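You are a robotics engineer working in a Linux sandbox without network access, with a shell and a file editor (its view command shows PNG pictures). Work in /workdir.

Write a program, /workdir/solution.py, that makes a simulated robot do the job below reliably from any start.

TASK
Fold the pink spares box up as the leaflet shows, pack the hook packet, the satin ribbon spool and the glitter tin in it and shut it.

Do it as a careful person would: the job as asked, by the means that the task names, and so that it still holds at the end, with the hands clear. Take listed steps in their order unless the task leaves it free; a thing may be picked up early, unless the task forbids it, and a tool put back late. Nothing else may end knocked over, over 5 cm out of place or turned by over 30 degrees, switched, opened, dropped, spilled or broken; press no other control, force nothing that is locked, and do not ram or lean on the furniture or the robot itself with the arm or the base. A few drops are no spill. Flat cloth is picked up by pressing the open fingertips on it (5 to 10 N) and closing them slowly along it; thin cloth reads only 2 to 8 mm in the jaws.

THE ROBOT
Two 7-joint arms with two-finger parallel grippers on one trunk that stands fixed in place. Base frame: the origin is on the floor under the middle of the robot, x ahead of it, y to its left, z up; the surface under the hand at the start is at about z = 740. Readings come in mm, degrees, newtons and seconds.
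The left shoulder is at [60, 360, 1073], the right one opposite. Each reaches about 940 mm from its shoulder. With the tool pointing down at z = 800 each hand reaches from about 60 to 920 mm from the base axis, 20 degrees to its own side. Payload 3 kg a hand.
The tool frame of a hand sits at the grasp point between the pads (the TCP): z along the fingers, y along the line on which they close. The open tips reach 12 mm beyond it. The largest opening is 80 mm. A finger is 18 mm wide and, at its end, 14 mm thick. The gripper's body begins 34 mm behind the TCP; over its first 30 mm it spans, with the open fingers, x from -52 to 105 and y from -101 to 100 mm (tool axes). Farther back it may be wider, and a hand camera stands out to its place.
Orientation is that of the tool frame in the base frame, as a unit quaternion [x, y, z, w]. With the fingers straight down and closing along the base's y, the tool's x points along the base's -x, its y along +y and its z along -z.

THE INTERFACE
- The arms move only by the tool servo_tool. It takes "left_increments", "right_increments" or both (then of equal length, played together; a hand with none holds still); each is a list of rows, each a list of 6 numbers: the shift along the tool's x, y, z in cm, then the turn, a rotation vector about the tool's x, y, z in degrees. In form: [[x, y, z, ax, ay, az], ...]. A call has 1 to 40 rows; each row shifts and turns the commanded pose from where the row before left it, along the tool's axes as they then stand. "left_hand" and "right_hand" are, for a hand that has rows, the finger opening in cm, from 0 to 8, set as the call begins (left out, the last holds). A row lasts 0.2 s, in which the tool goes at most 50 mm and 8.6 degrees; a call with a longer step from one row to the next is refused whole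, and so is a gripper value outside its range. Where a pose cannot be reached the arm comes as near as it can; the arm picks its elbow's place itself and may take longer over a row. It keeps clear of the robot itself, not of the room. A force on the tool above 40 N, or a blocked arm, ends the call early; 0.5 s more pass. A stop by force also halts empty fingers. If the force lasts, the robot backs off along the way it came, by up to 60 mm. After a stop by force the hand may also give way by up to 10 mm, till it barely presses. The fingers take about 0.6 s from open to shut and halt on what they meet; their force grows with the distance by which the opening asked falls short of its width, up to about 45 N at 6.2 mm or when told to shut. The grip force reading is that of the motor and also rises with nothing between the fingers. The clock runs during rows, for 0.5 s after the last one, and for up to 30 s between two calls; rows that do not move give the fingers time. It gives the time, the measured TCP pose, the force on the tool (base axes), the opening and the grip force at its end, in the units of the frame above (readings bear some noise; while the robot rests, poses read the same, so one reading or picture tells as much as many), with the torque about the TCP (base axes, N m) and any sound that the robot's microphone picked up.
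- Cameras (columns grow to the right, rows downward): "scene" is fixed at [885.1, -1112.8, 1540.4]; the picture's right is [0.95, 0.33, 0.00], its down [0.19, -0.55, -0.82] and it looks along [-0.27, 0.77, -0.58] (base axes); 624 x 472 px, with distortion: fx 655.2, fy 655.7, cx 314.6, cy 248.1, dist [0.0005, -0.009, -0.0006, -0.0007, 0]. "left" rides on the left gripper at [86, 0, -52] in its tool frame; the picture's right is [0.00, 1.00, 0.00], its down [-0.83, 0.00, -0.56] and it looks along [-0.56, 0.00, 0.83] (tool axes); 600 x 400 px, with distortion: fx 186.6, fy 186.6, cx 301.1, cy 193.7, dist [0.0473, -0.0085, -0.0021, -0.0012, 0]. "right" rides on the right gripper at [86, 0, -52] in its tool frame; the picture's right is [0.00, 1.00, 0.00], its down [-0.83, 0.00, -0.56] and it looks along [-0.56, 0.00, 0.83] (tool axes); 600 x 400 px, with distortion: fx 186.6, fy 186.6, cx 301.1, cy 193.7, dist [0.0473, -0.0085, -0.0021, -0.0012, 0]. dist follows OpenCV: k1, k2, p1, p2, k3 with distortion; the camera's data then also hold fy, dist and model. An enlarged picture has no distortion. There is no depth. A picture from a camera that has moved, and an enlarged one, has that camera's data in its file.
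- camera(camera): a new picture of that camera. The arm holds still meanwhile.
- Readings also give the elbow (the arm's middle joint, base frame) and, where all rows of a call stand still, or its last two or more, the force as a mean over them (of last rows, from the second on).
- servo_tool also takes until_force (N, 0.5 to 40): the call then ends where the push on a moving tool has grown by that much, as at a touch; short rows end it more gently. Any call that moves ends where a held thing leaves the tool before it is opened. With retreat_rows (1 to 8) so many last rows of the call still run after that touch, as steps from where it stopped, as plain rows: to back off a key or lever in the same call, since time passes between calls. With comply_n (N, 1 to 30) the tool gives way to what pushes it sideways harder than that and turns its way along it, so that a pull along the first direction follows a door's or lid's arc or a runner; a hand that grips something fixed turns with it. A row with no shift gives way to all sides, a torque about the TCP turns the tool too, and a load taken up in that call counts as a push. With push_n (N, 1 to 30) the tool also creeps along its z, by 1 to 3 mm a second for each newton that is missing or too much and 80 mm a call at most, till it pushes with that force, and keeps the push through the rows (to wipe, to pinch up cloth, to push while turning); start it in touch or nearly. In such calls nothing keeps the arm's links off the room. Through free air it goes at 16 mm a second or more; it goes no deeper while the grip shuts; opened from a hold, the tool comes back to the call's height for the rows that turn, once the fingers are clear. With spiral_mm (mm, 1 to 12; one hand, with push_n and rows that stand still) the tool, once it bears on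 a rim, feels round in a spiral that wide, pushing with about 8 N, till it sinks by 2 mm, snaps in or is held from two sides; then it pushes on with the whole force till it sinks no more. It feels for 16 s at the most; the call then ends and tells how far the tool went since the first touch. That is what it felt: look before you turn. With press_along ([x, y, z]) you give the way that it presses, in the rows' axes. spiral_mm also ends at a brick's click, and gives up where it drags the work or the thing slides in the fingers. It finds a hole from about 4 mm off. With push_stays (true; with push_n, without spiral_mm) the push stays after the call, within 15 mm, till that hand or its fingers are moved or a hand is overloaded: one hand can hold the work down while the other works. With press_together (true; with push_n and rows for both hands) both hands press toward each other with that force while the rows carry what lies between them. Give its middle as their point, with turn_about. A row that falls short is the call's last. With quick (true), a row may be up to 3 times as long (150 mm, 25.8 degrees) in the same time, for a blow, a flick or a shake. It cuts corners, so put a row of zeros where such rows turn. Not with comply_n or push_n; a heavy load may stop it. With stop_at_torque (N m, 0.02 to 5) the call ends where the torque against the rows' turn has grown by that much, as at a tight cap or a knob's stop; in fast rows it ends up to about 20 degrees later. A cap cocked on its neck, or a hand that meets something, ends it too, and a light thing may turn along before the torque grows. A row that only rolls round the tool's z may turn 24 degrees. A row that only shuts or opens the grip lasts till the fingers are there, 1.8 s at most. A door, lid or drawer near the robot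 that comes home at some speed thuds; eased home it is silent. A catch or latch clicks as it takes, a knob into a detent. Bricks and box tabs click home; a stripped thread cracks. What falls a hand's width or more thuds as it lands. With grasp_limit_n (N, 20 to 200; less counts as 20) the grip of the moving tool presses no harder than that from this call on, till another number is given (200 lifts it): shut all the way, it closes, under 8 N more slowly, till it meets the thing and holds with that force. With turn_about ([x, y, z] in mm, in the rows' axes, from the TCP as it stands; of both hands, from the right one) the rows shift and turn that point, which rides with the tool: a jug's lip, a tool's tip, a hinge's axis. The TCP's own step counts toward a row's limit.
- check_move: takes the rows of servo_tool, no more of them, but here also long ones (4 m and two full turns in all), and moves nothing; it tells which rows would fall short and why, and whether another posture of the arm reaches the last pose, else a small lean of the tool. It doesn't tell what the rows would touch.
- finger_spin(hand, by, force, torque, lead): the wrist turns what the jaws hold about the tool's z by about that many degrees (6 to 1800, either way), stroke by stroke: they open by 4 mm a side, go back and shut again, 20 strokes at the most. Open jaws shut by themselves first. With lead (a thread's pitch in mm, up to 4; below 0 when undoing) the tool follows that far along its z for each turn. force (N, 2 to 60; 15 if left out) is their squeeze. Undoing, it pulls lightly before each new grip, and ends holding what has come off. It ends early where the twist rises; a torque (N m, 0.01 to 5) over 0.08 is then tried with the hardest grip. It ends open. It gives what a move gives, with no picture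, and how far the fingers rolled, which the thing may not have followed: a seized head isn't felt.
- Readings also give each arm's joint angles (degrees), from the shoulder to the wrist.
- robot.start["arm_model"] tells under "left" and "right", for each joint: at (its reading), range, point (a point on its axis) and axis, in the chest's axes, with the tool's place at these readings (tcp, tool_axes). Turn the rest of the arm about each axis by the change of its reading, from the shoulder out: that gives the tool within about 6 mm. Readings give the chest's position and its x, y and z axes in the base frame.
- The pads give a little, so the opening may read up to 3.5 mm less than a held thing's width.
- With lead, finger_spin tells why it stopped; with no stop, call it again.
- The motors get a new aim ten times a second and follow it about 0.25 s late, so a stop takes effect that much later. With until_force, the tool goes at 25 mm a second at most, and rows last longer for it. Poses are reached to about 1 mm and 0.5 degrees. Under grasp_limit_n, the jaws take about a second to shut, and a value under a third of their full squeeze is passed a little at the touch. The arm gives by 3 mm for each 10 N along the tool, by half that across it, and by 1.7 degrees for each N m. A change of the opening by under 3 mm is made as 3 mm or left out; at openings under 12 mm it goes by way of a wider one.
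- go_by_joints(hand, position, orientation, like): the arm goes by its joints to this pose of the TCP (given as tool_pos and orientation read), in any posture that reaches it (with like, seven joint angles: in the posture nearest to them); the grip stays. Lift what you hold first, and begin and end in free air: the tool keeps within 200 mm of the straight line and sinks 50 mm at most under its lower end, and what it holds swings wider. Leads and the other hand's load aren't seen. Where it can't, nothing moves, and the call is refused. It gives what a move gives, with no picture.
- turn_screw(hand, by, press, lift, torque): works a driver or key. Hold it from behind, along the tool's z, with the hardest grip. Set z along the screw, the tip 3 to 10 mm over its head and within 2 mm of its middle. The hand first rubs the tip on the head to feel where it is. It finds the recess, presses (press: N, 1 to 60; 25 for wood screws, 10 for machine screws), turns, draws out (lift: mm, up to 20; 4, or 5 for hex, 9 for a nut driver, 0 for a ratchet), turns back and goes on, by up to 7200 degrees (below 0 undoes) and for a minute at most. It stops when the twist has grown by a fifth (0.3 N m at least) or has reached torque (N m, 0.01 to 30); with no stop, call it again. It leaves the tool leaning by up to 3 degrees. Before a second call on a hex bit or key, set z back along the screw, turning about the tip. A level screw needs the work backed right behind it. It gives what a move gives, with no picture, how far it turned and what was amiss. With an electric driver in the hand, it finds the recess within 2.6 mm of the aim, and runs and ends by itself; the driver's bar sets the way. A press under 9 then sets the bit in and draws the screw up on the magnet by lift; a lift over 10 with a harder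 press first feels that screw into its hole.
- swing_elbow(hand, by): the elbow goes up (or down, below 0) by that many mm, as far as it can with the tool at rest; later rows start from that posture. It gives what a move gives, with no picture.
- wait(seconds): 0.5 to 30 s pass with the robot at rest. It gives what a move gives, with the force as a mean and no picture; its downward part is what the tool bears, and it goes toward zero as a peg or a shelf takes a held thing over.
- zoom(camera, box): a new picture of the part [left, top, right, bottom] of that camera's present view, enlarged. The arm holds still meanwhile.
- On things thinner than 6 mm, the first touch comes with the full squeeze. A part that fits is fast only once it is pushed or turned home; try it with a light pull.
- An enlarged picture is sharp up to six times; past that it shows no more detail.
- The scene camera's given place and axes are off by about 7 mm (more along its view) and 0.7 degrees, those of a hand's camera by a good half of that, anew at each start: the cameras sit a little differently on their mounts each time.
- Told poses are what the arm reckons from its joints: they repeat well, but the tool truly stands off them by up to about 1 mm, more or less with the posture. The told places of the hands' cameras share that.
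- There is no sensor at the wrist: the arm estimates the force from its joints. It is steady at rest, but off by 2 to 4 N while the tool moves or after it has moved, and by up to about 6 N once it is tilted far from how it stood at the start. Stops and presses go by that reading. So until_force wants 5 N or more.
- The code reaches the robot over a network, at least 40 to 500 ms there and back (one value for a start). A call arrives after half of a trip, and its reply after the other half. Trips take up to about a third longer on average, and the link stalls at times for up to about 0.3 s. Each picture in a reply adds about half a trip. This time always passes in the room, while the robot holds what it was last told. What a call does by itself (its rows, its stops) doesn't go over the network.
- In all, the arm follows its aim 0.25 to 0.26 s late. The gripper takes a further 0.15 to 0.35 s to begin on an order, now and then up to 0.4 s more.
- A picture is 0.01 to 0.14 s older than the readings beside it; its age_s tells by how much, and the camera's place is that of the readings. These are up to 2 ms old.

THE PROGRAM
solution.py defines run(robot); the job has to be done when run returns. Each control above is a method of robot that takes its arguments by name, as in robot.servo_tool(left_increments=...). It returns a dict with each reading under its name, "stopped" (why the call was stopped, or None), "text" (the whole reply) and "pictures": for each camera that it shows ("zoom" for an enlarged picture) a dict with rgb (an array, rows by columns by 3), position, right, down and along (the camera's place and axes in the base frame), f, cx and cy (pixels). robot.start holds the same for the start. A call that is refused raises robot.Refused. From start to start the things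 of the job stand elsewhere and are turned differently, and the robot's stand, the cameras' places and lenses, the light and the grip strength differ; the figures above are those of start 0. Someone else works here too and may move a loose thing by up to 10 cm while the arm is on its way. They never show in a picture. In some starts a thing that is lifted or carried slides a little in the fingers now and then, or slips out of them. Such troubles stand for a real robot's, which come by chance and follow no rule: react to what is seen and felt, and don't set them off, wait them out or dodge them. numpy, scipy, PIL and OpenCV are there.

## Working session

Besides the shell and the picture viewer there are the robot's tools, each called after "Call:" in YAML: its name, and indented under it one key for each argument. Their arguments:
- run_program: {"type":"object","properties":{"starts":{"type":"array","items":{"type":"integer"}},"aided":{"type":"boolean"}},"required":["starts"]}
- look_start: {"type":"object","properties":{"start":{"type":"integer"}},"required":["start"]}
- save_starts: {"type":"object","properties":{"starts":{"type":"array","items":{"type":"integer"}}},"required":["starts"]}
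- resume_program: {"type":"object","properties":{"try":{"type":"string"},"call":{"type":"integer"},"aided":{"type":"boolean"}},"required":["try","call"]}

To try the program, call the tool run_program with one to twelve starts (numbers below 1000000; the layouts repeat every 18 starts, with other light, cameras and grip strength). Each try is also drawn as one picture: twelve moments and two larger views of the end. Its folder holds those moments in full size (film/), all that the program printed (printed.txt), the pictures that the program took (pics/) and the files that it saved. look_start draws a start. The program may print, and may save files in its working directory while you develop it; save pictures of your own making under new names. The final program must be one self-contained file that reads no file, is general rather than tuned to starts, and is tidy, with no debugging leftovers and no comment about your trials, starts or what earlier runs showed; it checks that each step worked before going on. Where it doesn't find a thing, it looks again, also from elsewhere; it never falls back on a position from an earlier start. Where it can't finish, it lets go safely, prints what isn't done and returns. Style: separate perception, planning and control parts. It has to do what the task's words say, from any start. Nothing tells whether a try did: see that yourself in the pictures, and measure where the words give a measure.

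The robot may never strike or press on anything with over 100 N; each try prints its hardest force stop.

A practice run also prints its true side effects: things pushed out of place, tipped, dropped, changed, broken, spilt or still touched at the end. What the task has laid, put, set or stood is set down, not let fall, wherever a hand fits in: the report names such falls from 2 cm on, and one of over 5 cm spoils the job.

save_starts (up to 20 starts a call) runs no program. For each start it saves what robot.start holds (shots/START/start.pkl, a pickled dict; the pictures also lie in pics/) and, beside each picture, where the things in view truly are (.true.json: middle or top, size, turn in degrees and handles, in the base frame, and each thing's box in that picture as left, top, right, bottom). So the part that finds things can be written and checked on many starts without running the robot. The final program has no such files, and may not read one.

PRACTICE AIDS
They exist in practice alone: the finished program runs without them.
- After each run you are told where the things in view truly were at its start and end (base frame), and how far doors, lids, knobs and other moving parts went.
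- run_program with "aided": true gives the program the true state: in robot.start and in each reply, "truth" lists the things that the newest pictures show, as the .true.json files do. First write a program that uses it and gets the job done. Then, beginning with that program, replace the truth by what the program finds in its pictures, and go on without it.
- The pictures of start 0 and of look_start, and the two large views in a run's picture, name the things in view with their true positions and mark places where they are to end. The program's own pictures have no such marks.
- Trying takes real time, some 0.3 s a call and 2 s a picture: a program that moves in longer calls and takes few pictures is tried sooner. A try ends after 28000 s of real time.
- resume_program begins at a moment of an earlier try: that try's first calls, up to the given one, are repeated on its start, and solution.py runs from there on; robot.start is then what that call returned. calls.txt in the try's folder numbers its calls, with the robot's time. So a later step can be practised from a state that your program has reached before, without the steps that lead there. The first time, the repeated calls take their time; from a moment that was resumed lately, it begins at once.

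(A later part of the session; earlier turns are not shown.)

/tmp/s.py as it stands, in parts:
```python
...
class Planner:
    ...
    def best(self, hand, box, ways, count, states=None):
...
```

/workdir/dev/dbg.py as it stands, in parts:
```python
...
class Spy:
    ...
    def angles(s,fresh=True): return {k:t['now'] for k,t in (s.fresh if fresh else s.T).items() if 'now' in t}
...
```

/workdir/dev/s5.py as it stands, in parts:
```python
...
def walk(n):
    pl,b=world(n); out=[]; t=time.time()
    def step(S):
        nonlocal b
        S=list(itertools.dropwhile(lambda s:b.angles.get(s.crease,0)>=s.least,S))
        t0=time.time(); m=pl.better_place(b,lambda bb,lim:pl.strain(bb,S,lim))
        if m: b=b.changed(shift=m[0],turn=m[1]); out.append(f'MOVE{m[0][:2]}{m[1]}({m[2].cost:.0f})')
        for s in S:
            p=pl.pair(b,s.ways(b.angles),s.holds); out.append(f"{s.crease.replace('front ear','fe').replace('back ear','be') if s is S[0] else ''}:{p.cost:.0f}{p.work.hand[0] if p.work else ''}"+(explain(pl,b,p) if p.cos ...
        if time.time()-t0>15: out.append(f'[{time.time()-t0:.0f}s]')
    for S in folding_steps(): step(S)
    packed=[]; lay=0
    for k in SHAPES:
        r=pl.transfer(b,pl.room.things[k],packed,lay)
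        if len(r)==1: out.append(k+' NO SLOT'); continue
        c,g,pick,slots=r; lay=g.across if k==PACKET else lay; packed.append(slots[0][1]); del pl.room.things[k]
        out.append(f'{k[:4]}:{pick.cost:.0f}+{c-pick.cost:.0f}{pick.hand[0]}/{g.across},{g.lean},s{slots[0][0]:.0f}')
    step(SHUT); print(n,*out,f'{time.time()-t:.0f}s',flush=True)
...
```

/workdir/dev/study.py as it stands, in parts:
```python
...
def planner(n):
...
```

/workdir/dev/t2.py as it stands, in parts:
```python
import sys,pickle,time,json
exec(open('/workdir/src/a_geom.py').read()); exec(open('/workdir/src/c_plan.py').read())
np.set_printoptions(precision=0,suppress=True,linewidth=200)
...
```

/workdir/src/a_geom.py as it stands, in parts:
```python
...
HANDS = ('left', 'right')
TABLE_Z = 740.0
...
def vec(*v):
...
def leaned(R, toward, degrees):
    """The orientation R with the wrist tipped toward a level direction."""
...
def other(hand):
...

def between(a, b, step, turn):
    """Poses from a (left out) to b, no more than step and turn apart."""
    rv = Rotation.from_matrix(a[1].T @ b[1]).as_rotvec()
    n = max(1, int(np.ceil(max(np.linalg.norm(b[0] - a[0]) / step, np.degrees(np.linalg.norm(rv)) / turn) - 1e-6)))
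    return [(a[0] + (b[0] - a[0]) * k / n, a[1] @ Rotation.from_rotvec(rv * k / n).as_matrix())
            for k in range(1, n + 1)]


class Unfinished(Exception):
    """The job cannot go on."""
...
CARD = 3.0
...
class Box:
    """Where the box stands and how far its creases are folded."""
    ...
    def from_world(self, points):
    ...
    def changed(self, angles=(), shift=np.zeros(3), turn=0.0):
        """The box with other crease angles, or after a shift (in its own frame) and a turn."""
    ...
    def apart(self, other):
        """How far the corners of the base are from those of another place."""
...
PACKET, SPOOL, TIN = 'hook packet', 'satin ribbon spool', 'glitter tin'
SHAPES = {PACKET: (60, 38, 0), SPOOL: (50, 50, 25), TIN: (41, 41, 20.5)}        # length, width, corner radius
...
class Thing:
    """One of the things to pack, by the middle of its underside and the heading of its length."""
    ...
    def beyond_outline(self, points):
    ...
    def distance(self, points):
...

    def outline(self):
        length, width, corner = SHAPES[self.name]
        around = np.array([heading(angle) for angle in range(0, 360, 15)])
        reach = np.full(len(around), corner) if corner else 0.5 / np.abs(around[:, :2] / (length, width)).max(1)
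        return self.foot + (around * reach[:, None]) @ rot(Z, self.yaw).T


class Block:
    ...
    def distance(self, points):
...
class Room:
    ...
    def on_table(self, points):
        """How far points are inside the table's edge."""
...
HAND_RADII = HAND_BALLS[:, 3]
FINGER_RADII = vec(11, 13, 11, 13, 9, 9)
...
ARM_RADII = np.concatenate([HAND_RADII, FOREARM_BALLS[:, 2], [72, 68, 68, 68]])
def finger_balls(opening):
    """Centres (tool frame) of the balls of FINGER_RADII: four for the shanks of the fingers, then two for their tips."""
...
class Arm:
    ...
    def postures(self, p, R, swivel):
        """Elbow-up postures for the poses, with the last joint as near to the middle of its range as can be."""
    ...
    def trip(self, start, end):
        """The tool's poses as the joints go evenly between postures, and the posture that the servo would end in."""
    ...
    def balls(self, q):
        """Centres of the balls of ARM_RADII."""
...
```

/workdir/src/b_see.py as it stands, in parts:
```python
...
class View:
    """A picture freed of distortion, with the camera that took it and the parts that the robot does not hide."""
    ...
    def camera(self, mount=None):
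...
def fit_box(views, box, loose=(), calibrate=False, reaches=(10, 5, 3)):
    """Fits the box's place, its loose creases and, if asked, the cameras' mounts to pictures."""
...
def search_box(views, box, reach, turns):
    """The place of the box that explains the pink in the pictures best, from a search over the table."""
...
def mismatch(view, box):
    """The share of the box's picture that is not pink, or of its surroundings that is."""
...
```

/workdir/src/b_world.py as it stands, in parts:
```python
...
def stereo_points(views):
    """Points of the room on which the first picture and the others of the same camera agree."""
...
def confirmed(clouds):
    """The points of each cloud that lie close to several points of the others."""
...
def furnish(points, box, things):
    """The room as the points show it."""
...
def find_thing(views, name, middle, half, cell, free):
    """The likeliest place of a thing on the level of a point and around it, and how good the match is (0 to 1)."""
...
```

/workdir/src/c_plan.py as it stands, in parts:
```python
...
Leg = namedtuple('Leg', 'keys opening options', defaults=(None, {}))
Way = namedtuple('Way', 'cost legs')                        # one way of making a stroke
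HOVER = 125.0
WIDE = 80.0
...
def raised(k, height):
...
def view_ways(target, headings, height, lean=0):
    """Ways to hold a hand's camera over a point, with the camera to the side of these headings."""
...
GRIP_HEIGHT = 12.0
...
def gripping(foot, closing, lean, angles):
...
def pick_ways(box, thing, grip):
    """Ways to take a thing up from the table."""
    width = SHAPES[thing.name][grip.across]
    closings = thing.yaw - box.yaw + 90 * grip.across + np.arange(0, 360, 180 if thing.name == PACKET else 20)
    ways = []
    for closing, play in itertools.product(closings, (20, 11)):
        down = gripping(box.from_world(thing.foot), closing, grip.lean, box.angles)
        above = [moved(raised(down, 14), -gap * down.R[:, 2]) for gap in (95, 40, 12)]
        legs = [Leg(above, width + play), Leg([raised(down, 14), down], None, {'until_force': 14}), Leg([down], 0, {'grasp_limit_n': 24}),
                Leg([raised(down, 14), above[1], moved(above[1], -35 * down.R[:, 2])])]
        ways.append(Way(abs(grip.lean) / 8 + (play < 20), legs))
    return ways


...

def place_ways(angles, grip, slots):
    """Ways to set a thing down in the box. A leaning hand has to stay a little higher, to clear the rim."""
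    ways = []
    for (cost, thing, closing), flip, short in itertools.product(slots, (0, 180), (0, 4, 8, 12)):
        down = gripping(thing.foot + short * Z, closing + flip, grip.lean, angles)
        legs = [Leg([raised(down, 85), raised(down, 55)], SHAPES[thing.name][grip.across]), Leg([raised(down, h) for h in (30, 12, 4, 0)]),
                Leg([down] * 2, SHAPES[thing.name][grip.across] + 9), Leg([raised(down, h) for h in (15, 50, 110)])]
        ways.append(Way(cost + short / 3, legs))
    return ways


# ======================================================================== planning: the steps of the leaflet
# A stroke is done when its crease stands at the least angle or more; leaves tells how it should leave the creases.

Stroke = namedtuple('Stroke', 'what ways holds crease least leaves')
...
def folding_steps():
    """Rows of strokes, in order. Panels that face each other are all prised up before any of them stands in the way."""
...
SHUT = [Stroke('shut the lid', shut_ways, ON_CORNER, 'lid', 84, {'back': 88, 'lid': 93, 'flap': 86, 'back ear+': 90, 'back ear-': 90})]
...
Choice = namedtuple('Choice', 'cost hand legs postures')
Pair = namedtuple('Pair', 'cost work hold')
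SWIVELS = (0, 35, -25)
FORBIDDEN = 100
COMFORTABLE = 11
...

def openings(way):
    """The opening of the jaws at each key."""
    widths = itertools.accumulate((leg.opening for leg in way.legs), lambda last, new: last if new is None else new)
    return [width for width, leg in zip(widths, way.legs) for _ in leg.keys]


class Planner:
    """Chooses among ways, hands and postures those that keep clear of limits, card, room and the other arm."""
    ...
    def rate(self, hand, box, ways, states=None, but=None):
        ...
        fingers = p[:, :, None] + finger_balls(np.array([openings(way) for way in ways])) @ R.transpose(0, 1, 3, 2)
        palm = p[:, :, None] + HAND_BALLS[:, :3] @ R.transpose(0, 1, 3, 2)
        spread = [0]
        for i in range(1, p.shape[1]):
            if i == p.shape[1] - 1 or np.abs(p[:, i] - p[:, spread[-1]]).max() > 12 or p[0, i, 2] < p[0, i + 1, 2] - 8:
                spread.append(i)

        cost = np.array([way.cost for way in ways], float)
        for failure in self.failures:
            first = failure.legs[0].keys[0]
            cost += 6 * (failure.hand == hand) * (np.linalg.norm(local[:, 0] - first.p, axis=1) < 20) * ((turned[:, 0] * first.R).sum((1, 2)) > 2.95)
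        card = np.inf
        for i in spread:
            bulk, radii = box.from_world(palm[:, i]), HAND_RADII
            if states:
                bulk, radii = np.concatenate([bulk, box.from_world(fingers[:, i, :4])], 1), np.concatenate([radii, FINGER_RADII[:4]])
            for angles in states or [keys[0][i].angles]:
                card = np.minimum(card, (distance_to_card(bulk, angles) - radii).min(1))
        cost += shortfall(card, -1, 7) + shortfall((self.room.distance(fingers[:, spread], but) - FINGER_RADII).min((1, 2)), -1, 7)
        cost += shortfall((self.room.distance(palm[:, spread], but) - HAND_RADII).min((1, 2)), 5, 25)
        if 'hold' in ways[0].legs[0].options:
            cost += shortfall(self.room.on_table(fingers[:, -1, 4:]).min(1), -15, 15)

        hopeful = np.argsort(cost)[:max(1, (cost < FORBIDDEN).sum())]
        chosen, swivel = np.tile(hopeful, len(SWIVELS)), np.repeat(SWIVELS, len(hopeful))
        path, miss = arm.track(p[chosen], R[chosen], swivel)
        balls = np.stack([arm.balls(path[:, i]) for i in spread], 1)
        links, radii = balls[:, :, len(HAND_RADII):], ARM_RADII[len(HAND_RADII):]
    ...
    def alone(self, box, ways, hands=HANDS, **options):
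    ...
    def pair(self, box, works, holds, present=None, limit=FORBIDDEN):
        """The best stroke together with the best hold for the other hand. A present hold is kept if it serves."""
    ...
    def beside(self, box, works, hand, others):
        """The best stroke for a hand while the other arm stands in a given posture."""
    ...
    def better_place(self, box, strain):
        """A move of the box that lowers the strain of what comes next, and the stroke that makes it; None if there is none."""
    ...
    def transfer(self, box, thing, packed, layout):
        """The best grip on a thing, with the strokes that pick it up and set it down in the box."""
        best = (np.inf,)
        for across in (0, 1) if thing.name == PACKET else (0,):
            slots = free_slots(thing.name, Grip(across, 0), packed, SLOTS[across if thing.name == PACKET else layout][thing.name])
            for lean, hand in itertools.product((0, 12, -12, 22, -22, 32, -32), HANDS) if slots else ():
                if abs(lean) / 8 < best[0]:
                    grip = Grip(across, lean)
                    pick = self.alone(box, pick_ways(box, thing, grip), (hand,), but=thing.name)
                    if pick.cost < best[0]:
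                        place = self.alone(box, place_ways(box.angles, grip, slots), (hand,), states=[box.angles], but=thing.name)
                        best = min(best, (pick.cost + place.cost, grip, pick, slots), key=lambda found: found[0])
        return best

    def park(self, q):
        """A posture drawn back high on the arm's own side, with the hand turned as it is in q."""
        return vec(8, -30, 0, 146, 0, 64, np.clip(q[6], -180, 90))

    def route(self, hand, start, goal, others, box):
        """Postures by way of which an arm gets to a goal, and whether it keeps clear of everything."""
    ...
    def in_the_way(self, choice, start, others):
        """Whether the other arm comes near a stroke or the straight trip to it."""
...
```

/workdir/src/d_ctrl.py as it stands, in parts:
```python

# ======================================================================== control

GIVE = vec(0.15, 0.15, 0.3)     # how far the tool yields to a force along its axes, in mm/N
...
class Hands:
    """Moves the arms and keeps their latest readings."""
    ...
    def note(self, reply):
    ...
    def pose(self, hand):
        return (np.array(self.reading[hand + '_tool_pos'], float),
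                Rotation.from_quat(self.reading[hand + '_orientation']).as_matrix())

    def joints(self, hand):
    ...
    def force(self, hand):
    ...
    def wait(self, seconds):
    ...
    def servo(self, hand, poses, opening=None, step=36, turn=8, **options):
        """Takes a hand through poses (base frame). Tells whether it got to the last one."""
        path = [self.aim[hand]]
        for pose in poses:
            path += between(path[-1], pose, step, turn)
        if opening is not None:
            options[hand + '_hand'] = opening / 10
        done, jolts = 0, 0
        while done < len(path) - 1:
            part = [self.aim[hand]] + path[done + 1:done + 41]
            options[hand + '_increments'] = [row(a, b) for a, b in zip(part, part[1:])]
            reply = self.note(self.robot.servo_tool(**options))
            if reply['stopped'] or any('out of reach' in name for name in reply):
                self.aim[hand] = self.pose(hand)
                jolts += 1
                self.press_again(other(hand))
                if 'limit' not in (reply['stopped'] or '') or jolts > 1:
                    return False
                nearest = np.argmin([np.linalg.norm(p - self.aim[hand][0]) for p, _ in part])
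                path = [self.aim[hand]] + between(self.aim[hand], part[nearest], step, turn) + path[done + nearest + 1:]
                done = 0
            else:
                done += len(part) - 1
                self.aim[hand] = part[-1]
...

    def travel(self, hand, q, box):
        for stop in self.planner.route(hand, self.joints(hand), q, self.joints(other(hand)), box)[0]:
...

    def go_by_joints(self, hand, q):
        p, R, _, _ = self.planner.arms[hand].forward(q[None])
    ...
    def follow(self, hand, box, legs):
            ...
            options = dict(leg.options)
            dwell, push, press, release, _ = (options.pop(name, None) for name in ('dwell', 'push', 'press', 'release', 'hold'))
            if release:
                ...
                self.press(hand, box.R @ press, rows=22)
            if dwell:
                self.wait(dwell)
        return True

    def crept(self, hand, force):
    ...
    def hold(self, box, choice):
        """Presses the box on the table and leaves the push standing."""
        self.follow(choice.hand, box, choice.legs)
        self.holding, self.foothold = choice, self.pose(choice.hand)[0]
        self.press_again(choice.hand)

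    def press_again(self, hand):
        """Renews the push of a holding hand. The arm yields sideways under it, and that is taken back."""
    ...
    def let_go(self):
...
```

```bash
cd /workdir; export OMP_NUM_THREADS=1 OPENBLAS_NUM_THREADS=1; python3 - <<'E'
p='/workdir/src/c_plan.py'; s=open(p).read()
s=s.replace("180 if thing.name == PACKET else 20)","180 if thing.name == PACKET else 10)")
s=s.replace("(0, 12, -12, 22, -22, 32, -32), HANDS)","(0, 11, -11, 21, -21, 28, -28, 35, -35), HANDS)")
s=s.replace("- HAND_RADII).min((1, 2)), 5, 25)","- HAND_RADII).min((1, 2)), 3, 25)")
a=s.index("def place_ways"); b=s.index("# ======================================================================== planning: the steps")
s=s[:a]+'''def place_ways(angles, grip, slots):
    """Ways to set a thing down in the box. The hand leans less there, to clear the rim, so the thing may touch with an edge first."""
    ways, tilt = [], np.radians(0.65 * abs(grip.lean))
    for (cost, thing, closing), flip, short in itertools.product(slots, (0, 180), (0, 3, 6)):
        width, depth = np.roll(SHAPES[thing.name][:2], grip.across)
        higher = GRIP_HEIGHT * (np.cos(tilt) - 1) + depth / 2 * np.sin(tilt) + short
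        down = gripping(thing.foot + higher * Z, closing + flip, 0.35 * grip.lean, angles)
        legs = [Leg([raised(down, 85), raised(down, 55)], width), Leg([raised(down, h) for h in (30, 12, 4, 0)]),
                Leg([down] * 2, width + 9), Leg([raised(down, h) for h in (15, 50, 110)])]
        ways.append(Way(cost + short / 3, legs))
    return ways


'''+s[b:]
s=s.replace('''    def park(self, q):''','''    def bulk(self, reading):
        """Centres and radii of balls that cover both arms as they stand."""
        centres = []
        for hand, arm in self.arms.items():
            p, R = tool_pose(reading, hand)
            centres += [arm.balls(vec(*reading[hand + '_joint angles'])[None])[0], p + finger_balls(reading[hand + '_grip_width']) @ R.T]
        return np.concatenate(centres), np.tile(np.concatenate([ARM_RADII + 3, FINGER_RADII + 4]), 2)

    def park(self, q):''')
open(p,'w').write(s)

p='/workdir/src/a_geom.py'; s=open(p).read()
s=s.replace('''def between(a, b, step, turn):''','''def tool_pose(reading, hand):
    return vec(*reading[hand + '_tool_pos']), Rotation.from_quat(reading[hand + '_orientation']).as_matrix()


def between(a, b, step, turn):''')
open(p,'w').write(s)

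p='/workdir/src/d_ctrl.py'; s=open(p).read()
s=s.replace("# ======================================================================== control\n","# ======================================================================== control: the hands\n")
s=s.replace('''        return (np.array(self.reading[hand + '_tool_pos'], float),
                Rotation.from_quat(self.reading[hand + '_orientation']).as_matrix())
''','''        return tool_pose(self.reading, hand)

    def width(self, hand):
        return self.reading[hand + '_grip_width']
''')
s=s.replace('''                self.press_again(other(hand))
                if 'limit' not in (reply['stopped'] or '') or jolts > 1:
                    return False
''','''                if 'limit' in (reply['stopped'] or ''):
                    self.press_again(other(hand))
                if not reply['stopped'] or 'until_force' in options or jolts > 1:
                    return False
''')
a=s.index("    def travel("); b=s.index("    def go_by_joints")
s=s[:a]+'''    def travel(self, hand, q, box, pace=60):
        stops, clear = self.planner.route(hand, self.joints(hand), q, self.joints(other(hand)), box)
        return clear and all(self.go(hand, stop, pace) for stop in stops)

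    def bring(self, choice, box, pace=60):
        """Takes a hand to the start of its stroke, after parking the other one if that is idle and in the way."""
        hand, idle = choice.hand, other(choice.hand)
        if self.holding is None and self.planner.in_the_way(choice, self.joints(hand), self.joints(idle)):
            self.travel(idle, self.planner.park(self.joints(idle)), box)
        return self.travel(hand, choice.postures[0], box, pace)

    def go(self, hand, q, pace):
        """Takes an arm to a posture. The servo does not steer the elbow, so that is set on the way if need be."""
        arm = self.planner.arms[hand]
        poses, reached = arm.trip(self.joints(hand), q)
        if np.abs(reached - q).max() > 14:
            for share in (0.6, 0.3, 0.0):
                waypoint = q + (1 - share) * (self.planner.park(q) - q) * vec(1, 1, 0, 1, 0, 1, 0)
                if self.go_by_joints(hand, waypoint):
                    break
            poses, reached = arm.trip(self.joints(hand), q)
        return self.servo(hand, poses, step=pace, turn=pace / 3.75, quick=True) or self.go_by_joints(hand, q)

'''+s[b:]
s=s.replace('''            dwell, push, press, release, _ = (options.pop(name, None) for name in ('dwell', 'push', 'press', 'release', 'hold'))''',
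'''            dwell, push, press, snap, release, _ = (options.pop(name, None) for name in ('dwell', 'push', 'press', 'snap', 'release', 'hold'))''')
s=s.replace('''            if dwell:
                self.wait(dwell)
        return True
''','''            if snap is not None:
                self.snap(hand, box.R @ snap)
            if dwell:
                self.wait(dwell)
        return True

    def snap(self, hand, toward):
        """Presses the pinched front wall down with the palm, rocking the hand a little, till its tabs click; then lets go."""
        (p, R), sunk = self.aim[hand], 0.0
        for i in range(12):
            sunk += np.clip((35 - self.force(hand)[2]) / 3.5, 0, 6)
            self.servo(hand, [(p - sunk * Z, leaned(R, toward, min(i, 4 + i // 8)))] * (2 if i < 3 else 8))
            if 'click' in self.reading['text']:
                break
        self.servo(hand, [(p - (sunk - 5) * Z, R)], 34)
        self.aim[hand] = self.pose(hand)

    def back_off(self, hand, opening=None):
        """Gets a hand clear after a stroke that was cut short."""
        p, R = self.aim[hand] = self.pose(hand)
        if opening is not None:
            self.servo(hand, [(p, R)], opening)
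            p, R = self.aim[hand] = self.pose(hand)
        self.servo(hand, [(p + 8 * Z - gap * R[:, 2], R) for gap in (0, 25, max(TABLE_Z + HOVER - p[2], 40))])
''')
s=s.replace('''        self.follow(choice.hand, box, choice.legs)
        self.holding, self.foothold = choice, self.pose(choice.hand)[0]
        self.press_again(choice.hand)
''','''        if not self.follow(choice.hand, box, choice.legs):
            return False
        self.holding, self.foothold = choice, self.pose(choice.hand)[0]
        self.press_again(choice.hand)
        return abs(self.pose(choice.hand)[0][2] - box.place(choice.legs[0].keys[-1])[0][2]) < 7
''')
open(p,'w').write(s)
E
cat > src/e_job.py <<'E'


# ======================================================================== control: looking

WORKSPACE = vec(660, 0, TABLE_Z)
GOOD_FIT, GOOD_MATCH = 0.09, 0.45


class Eyes:
    """Takes pictures with the hands' cameras and keeps what they tell of the box and the room."""

    def __init__(self, robot, hands, planner):
        self.robot, self.hands, self.planner = robot, hands, planner
        self.mounts = {hand: np.zeros(6) for hand in HANDS}
        self.box = None

    def view(self, hand):
        reply = self.hands.note(self.robot.camera(camera=hand))
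        return View(reply['pictures'][hand], self.mounts[hand], self.planner.bulk(self.hands.reading))

    def stereo(self, hand):
        """Four views from places close to where the hand is."""
        p, R = self.hands.aim[hand]
        inward, views = self.planner.arms[hand].inward * Y, [self.view(hand)]
        for shift in (-45 * X, 45 * (inward - X), 45 * inward + 25 * Z):
            self.hands.servo(hand, [(p + shift, R)])
            views.append(self.view(hand))
        return views

    def view_from_above(self, hand, target, angle, height, lean=0):
        """A view of a point of the box's frame in a list, which is empty if the hand cannot get there."""
        choice = self.planner.alone(self.box, view_ways(target, angle + vec(0, 25, -25, 60, -60), height, lean), (hand,))
        return [self.view(hand)] if choice.cost < FORBIDDEN and self.hands.bring(choice, self.box) else []

    def survey(self):
        """Finds the blank, the room and the things, and sets the cameras right by the blank's outline."""
        sets = [self.stereo(hand) for hand in HANDS]
        views = sets[0] + sets[1]
        box = search_box(views[::2], Box(*WORKSPACE[:2], 0), 420, np.arange(0, 360, 5.0))
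        self.box = fit_box(views, box, calibrate=True, reaches=(12, 8, 4, 3))[0]
        if np.median([mismatch(view, self.box) for view in views]) > GOOD_FIT:
            return False
        self.map_room(sets, views)
        for hand, (angle, height, lean) in itertools.product(HANDS, ((180, 170, 0), (270, 160, 20), (0, 190, 0), (90, 190, 15))):
            views += [view for view in self.view_from_above(hand, 20 * Y, angle, height, lean) if mismatch(view, self.box) < GOOD_FIT]
        self.box = fit_box(views, self.box, calibrate=True, reaches=(5, 3, 2.5))[0]
        self.map_room(sets, views)
        return True

    def map_room(self, sets, views):
        points = confirmed([stereo_points(group[k:] + group[:k]) for group in sets for k in (0, 2)])
        self.planner.room = furnish(points, self.box, {})
        found = {name: find_thing(views, name, WORKSPACE, 420, 3.0, self.open_table) for name in SHAPES}
        self.planner.room = furnish(points, self.box, {name: thing for name, (thing, match) in found.items() if match > GOOD_MATCH})

    def open_table(self, spots):
        """Where a thing could lie."""
        room = self.planner.room
        return np.all([room.on_table(spots) > -60] + [block.distance(spots) > 10 for block in room.fixtures if isinstance(block, Block)], 0)

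    def track(self, hands, creases=()):
        """Looks at the box: where it stands now, and how the given creases have come out."""
        views = [self.view(hand) for hand in hands]
        self.box = follow_box(views, self.box, creases)
        return views

    def spot(self, views, name, middle, half):
        """Looks for a thing around a point of the table and enters it in the room."""
        thing, match = find_thing(views, name, middle, half, 3.0, self.open_table)
        if match > GOOD_MATCH:
            self.planner.room.things[name] = find_thing(views, name, thing.foot, 6, 1.0, self.open_table)[0]
        return match > GOOD_MATCH

    def search(self, name):
        """Looks for a thing from above one place of the table after another."""
        for place, hand in itertools.product(((620, 0), (620, -250), (620, 250), (450, -100)), HANDS):
            views = self.view_from_above(hand, self.box.from_world(vec(*place, TABLE_Z)), 180 - self.box.yaw, 260)
            if views and self.spot(views, name, WORKSPACE, 420):
                return
        raise Unfinished(f'the {name} is nowhere to be seen')

    def in_box(self, views, name):
        """The thing, in the box's frame, if it is seen lying in the box."""
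        def inside(spots):
            return (np.abs(self.box.from_world(spots)[..., :2] - (0, 1.5)) < (70, 43)).all(-1)

        thing, match = find_thing(views, name, self.box.origin + CARD * Z, 90, 2.0, inside)
        return Thing(name, self.box.from_world(thing.foot), thing.yaw - self.box.yaw) if match > GOOD_MATCH - 0.1 else None


# ======================================================================== control: the job

TRIES = 4


class Job:
    """Folds, packs and shuts the box. Each step is checked by looking, and made again if it has not come out."""

    def __init__(self, robot):
        self.planner = Planner(robot.start)
        self.hands = Hands(robot, self.planner)
        self.eyes = Eyes(robot, self.hands, self.planner)
        self.packed, self.layout = {}, 0
        self.to_do = ['fold the box', *[f'pack the {name}' for name in SHAPES], 'shut the box']

    @property
    def box(self):
        return self.eyes.box

    def run(self):
        if not any(self.eyes.survey() for _ in range(2)):
            raise Unfinished('the flat box is nowhere to be seen')
        for strokes in folding_steps():
            self.do(strokes)
        self.to_do.pop(0)
        for name in SHAPES:
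            self.pack(name)
            self.to_do.pop(0)
        self.do(SHUT)
        self.to_do.pop(0)

    def withdraw(self):
        self.hands.let_go()
        if self.planner.room is not None:
            for hand in HANDS:
                self.hands.travel(hand, self.planner.park(self.hands.joints(hand)), self.box)

    def do(self, strokes):
        """Makes a row of strokes, each time the first one that the box still needs."""
        self.planner.failures.clear()
        for attempt in range(len(strokes) + TRIES + 1):
            rest = list(itertools.dropwhile(lambda stroke: self.box.angles.get(stroke.crease, 0) >= stroke.least, strokes))
            if not rest:
                return
            if attempt < len(strokes) + TRIES:
                if attempt == 0 or self.planner.failures:
                    self.make_room(lambda box, limit: self.planner.strain(box, rest, limit))
                self.make(rest[0])
        raise Unfinished(f'could not {rest[0].what}')

    def make_room(self, strain):
        """Slides the box to a better place if the arms would be too cramped or stretched where it stands."""
        for _ in range(TRIES):
            move = self.planner.better_place(self.box, strain)
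            if move is None:
                return
            shift, turn, choice = move
            self.hands.let_go()
            if self.approach(choice):
                self.follow(choice, self.box.changed(shift=shift, turn=turn))
                self.eyes.track([choice.hand])
                return

    def approach(self, choice):
        """Brings a hand to the start of its stroke and looks. Tells whether the box is still where the stroke was planned."""
        planned = self.box
        if not self.hands.bring(choice, self.box):
            self.planner.failures.append(choice)
            return False
        self.eyes.track([choice.hand])
        return self.box.apart(planned) < 9

    def follow(self, choice, outcome):
        """Makes a stroke, and expects the box to come out in a certain way."""
        if self.hands.follow(choice.hand, self.box.changed(), choice.legs):
            self.eyes.box = outcome
            return True
        self.hands.back_off(choice.hand, 30 if any('grasp_limit_n' in leg.options for leg in choice.legs) else None)
        self.planner.failures.append(choice)
        return False

    def take_hold(self, stroke):
        """Has one hand hold the box down for a stroke."""
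        for _ in range(TRIES):
            hold, present = self.planner.pair(self.box, stroke.ways(self.box.angles), stroke.holds, self.hands.holding).hold, self.hands.holding
            if hold is None:
                return False
            if present is not None and hold.legs is present.legs and hold.hand == present.hand:
                return True
            self.hands.let_go()
            if self.approach(hold):
                if self.hands.hold(self.box, hold):
                    return True
                self.planner.failures.append(hold)
                self.hands.holding = None
                self.hands.back_off(hold.hand)
        return False

    def make(self, stroke):
        if not self.take_hold(stroke):
            self.hands.let_go()
            self.planner.failures.append(None)
            return
        holder = self.hands.holding.hand
        work = self.planner.beside(self.box, stroke.ways(self.box.angles), other(holder), self.hands.joints(holder))
        if work.cost < FORBIDDEN and self.approach(work):
            self.follow(work, self.box.changed(stroke.leaves))
            self.eyes.track(HANDS, list(stroke.leaves))
        if self.box.angles.get(stroke.crease, 0) < stroke.least:
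            self.planner.failures += [work, self.hands.holding]
            self.hands.let_go()

    def pack(self, name):
        self.hands.let_go()
        self.planner.failures.clear()
        for _ in range(2 * TRIES):
            if name not in self.planner.room.things:
                self.eyes.search(name)
            held = self.pick(name)
            if held:
                views = self.put(name, *held)
                thing = self.eyes.in_box(views, name)
                if thing is None:
                    views += self.eyes.view_from_above(held[0], np.zeros(3), 270, 170)
                    thing = self.eyes.in_box(views, name)
                if thing is not None:
                    self.packed[name] = thing
                    return
                self.eyes.spot(views, name, WORKSPACE, 420)
        raise Unfinished(f'could not get the {name} into the box')

    def plan_transfer(self, name):
        def strain(box, limit):
            return min(max(self.planner.transfer(box, things[name], self.packed.values(), self.layout).cost - 2 * COMFORTABLE, 0), limit)

        things = self.planner.room.things
        self.make_room(strain)
        transfer = self.planner.transfer(self.box, things[name], self.packed.values(), self.layout)
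        if transfer.cost >= FORBIDDEN:
            raise Unfinished(f'the {name} cannot be reached, or has no room in the box')
        return transfer

    def pick(self, name):
        """Takes a thing up. Gives the hand, the grip and the places for it, or None if that has to be tried again."""
        things = self.planner.room.things
        _, grip, pick, slots = self.plan_transfer(name)
        if not self.hands.bring(pick, self.box):
            self.planner.failures.append(pick)
            return None
        expected = things.pop(name)
        if not self.eyes.spot([self.eyes.view(pick.hand)], name, expected.foot, 130) or not things[name].near(expected):
            return None
        pick = self.planner.alone(self.box, like(pick, pick_ways(self.box, things[name], grip)), (pick.hand,), but=name)
        if pick.cost >= FORBIDDEN or not self.follow(pick, self.box):
            return None
        if abs(self.hands.width(pick.hand) - SHAPES[name][grip.across]) > 6:
            self.put_back(pick)
            return None
        del things[name]
        if name == PACKET:
            self.layout = grip.across
        return pick.hand, grip, slots

    def put_back(self, pick):
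        """Lets go of whatever a poor grip has taken up, at the level of the table."""
        self.planner.failures.append(pick)
        self.hands.servo(pick.hand, [self.box.place(raised(pick.legs[2].keys[0], h)) for h in (25, 2)], until_force=10)
        self.hands.back_off(pick.hand, pick.legs[0].opening)

    def put(self, name, hand, grip, slots):
        """Carries a thing to the box and sets it down. Gives a view of the box after that."""
        for _ in range(TRIES):
            place = self.planner.alone(self.box, place_ways(self.box.angles, grip, slots), (hand,), states=[self.box.angles])
            planned = self.box
            arrived = self.hands.bring(place, self.box, pace=35)
            self.eyes.track([hand])
            if self.hands.width(hand) < SHAPES[name][grip.across] - 8:
                self.hands.back_off(hand, WIDE)
                break
            if arrived and self.box.apart(planned) < 9:
                self.hands.follow(hand, self.box, [place.legs[0]._replace(opening=None)] + place.legs[1:])
                break
            self.planner.failures += [] if arrived else [place]
        return self.eyes.track([hand])


def run(robot):
    job = Job(robot)
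    try:
        job.run()
    except (Unfinished, robot.Refused) as trouble:
        print(f'Stopped: {trouble}. Not done: {", ".join(job.to_do)}.')
    job.withdraw()
E
python3 - <<'E'
p='/workdir/src/c_plan.py'; s=open(p).read()
s=s.replace("Pair = namedtuple('Pair', 'cost work hold')","Pair = namedtuple('Pair', 'cost work hold')\nTransfer = namedtuple('Transfer', 'cost grip pick slots')")
s=s.replace("        best = (np.inf,)\n        for across","        best = Transfer(FORBIDDEN, None, None, None)\n        for across")
s=s.replace("if abs(lean) / 8 < best[0]:","if abs(lean) / 8 < best.cost:").replace("if pick.cost < best[0]:","if pick.cost < best.cost:")
s=s.replace("best = min(best, (pick.cost + place.cost, grip, pick, slots), key=lambda found: found[0])","best = min(best, Transfer(pick.cost + place.cost, grip, pick, slots), key=lambda found: found.cost)")
s=s.replace("        for failure in self.failures:\n","        for failure in filter(None, self.failures):\n")
s=s.replace('''def openings(way):''','''def like(choice, ways):
    """The ways in which the hand is turned about as in a choice."""
    return [way for way in ways if (way.legs[0].keys[0].R * choice.legs[0].keys[0].R).sum() > 2.85]


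def openings(way):''')
open(p,'w').write(s)
p='/workdir/src/a_geom.py'; s=open(p).read()
s=s.replace('''    def outline(self):''','''    def near(self, other):
        return np.abs(other.beyond_outline(self.outline())).max() < 9

    def outline(self):''')
open(p,'w').write(s)
p='/workdir/dev/s5.py'; s=open(p).read()
s=s.replace("if len(r)==1:","if r.grip is None:")
open(p,'w').write(s)
E
(LOUD=9 timeout 550 python3 dev/s5.py 1 7 13 & LOUD=9 timeout 550 python3 dev/s5.py 2 0 11; wait)
```

```text
2 side+:4r side-:3l :1l side+:2r fe+:1l fe-:1l inner:0l :0l :1l :4l be+:3r be-:2l wing+:7r wing-:8r flap:14r<gap12 W 2 card41 tab42 mar50j4 room30 H 6 card4 tab30 mar4j2 room69 [-32. 146.]> :1r wing-:4r wing+:6r back:1r :0r hook:0+1r/0,0,s0 sati:0+1l/0,0,s0 glit:7+1r/0,-28,s0 lid:2r 25s
1 side+:3l side-:3r :0r side+:1l fe+:1l fe-:0r inner:0r :0r :0r :3r be+:3l be-:5r wing+:15l<gap12 W 3 card15 tab42 mar8j7 room21 H 5 card20 tab46 mar48j7 room112 [-42. 155.]> wing-:6r MOVE[-30. -52.]18(0) flap:12l<gap12 W 2 card41 tab42 mar11j4 room91 H 2 card4 tab30 mar42j4 room188 [-32. 146.]> :4r [45s] wing-:1r wing+:3l back:1l :2r hook:1+2l/1,0,s0 sati:0+1l/0,0,s0 glit:0+2l/0,0,s0 lid:2r 69s
0 side+:3r side-:9r :6r side+:2r fe+:2r fe-:0r inner:0r :0r :0r :4r be+:2r be-:1r wing+:5l MOVE[0. 0.]18(0) wing-:9r<gap10 W 2 card24 tab43 mar11j4 room202 H 2 card25 tab30 mar17j7 room80 [ 42. 189.]> MOVE[ 15. -26.]0(0) flap:11l<gap12 W 2 card41 tab42 mar46j4 room65 H 2 card4 tab30 mar27j4 room134 [-32. 146.]> :2l wing-:3r wing+:1l MOVE[ 0. 30.]0(0) back:9r :4l hook:0+1r/0,0,s0 sati:0+1r/0,0,s0 glit:0+2r/0,0,s0 MOVE[15. 26.]18(0) lid:5l [20s] 60s
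7 side+:3l side-:3r :1r side+:0l fe+:2l fe-:0r MOVE[-15.  26.]0(0) inner:0r :1r :1r :4r be+:2l be-:1r wing+:6l wing-:8r flap:11l<gap12 W 2 card41 tab42 mar26j4 room202 H 2 card4 tab30 mar43j4 room188 [-32. 146.]> :3l wing-:1r wing+:1l back:2l :2l hook:6+0r/0,-35,s0 sati:0+1l/0,0,s0 glit:4+1l/0,-28,s0 lid:2l 30s
11 side+:3l side-:3r :2r MOVE[26. 15.]0(0) side+:4l fe+:2r fe-:0r inner:0r :3r :1r :4r be+:2r be-:1r wing+:5l MOVE[0. 0.]18(0) wing-:9r flap:11l<gap12 W 2 card41 tab42 mar37j4 room177 H 2 card4 tab30 mar41j4 room148 [-32. 146.]> :2l wing-:1r wing+:2l back:2l :5l hook:3+1r/1,-21,s0 sati:1+0r/0,11,s0 glit:6+2r/0,-35,s0 MOVE[0. 0.]18(0) lid:9r 49s
13 side+:3l side-:3r :1r side+:1l fe+:1r fe-:0r inner:0r :0r :1r :4r be+:2r be-:1r wing+:7l wing-:9r flap:11l<gap12 W 2 card41 tab42 mar38j4 room172 H 2 card4 tab30 mar30j4 room172 [-32. 146.]> :1l wing-:2r wing+:2l back:2l :5l hook:0+1r/0,0,s0 sati:0+1r/0,0,s0 glit:3+1r/0,-21,s0 MOVE[26. 15.]18(0) lid:7r [17s] 43s
```

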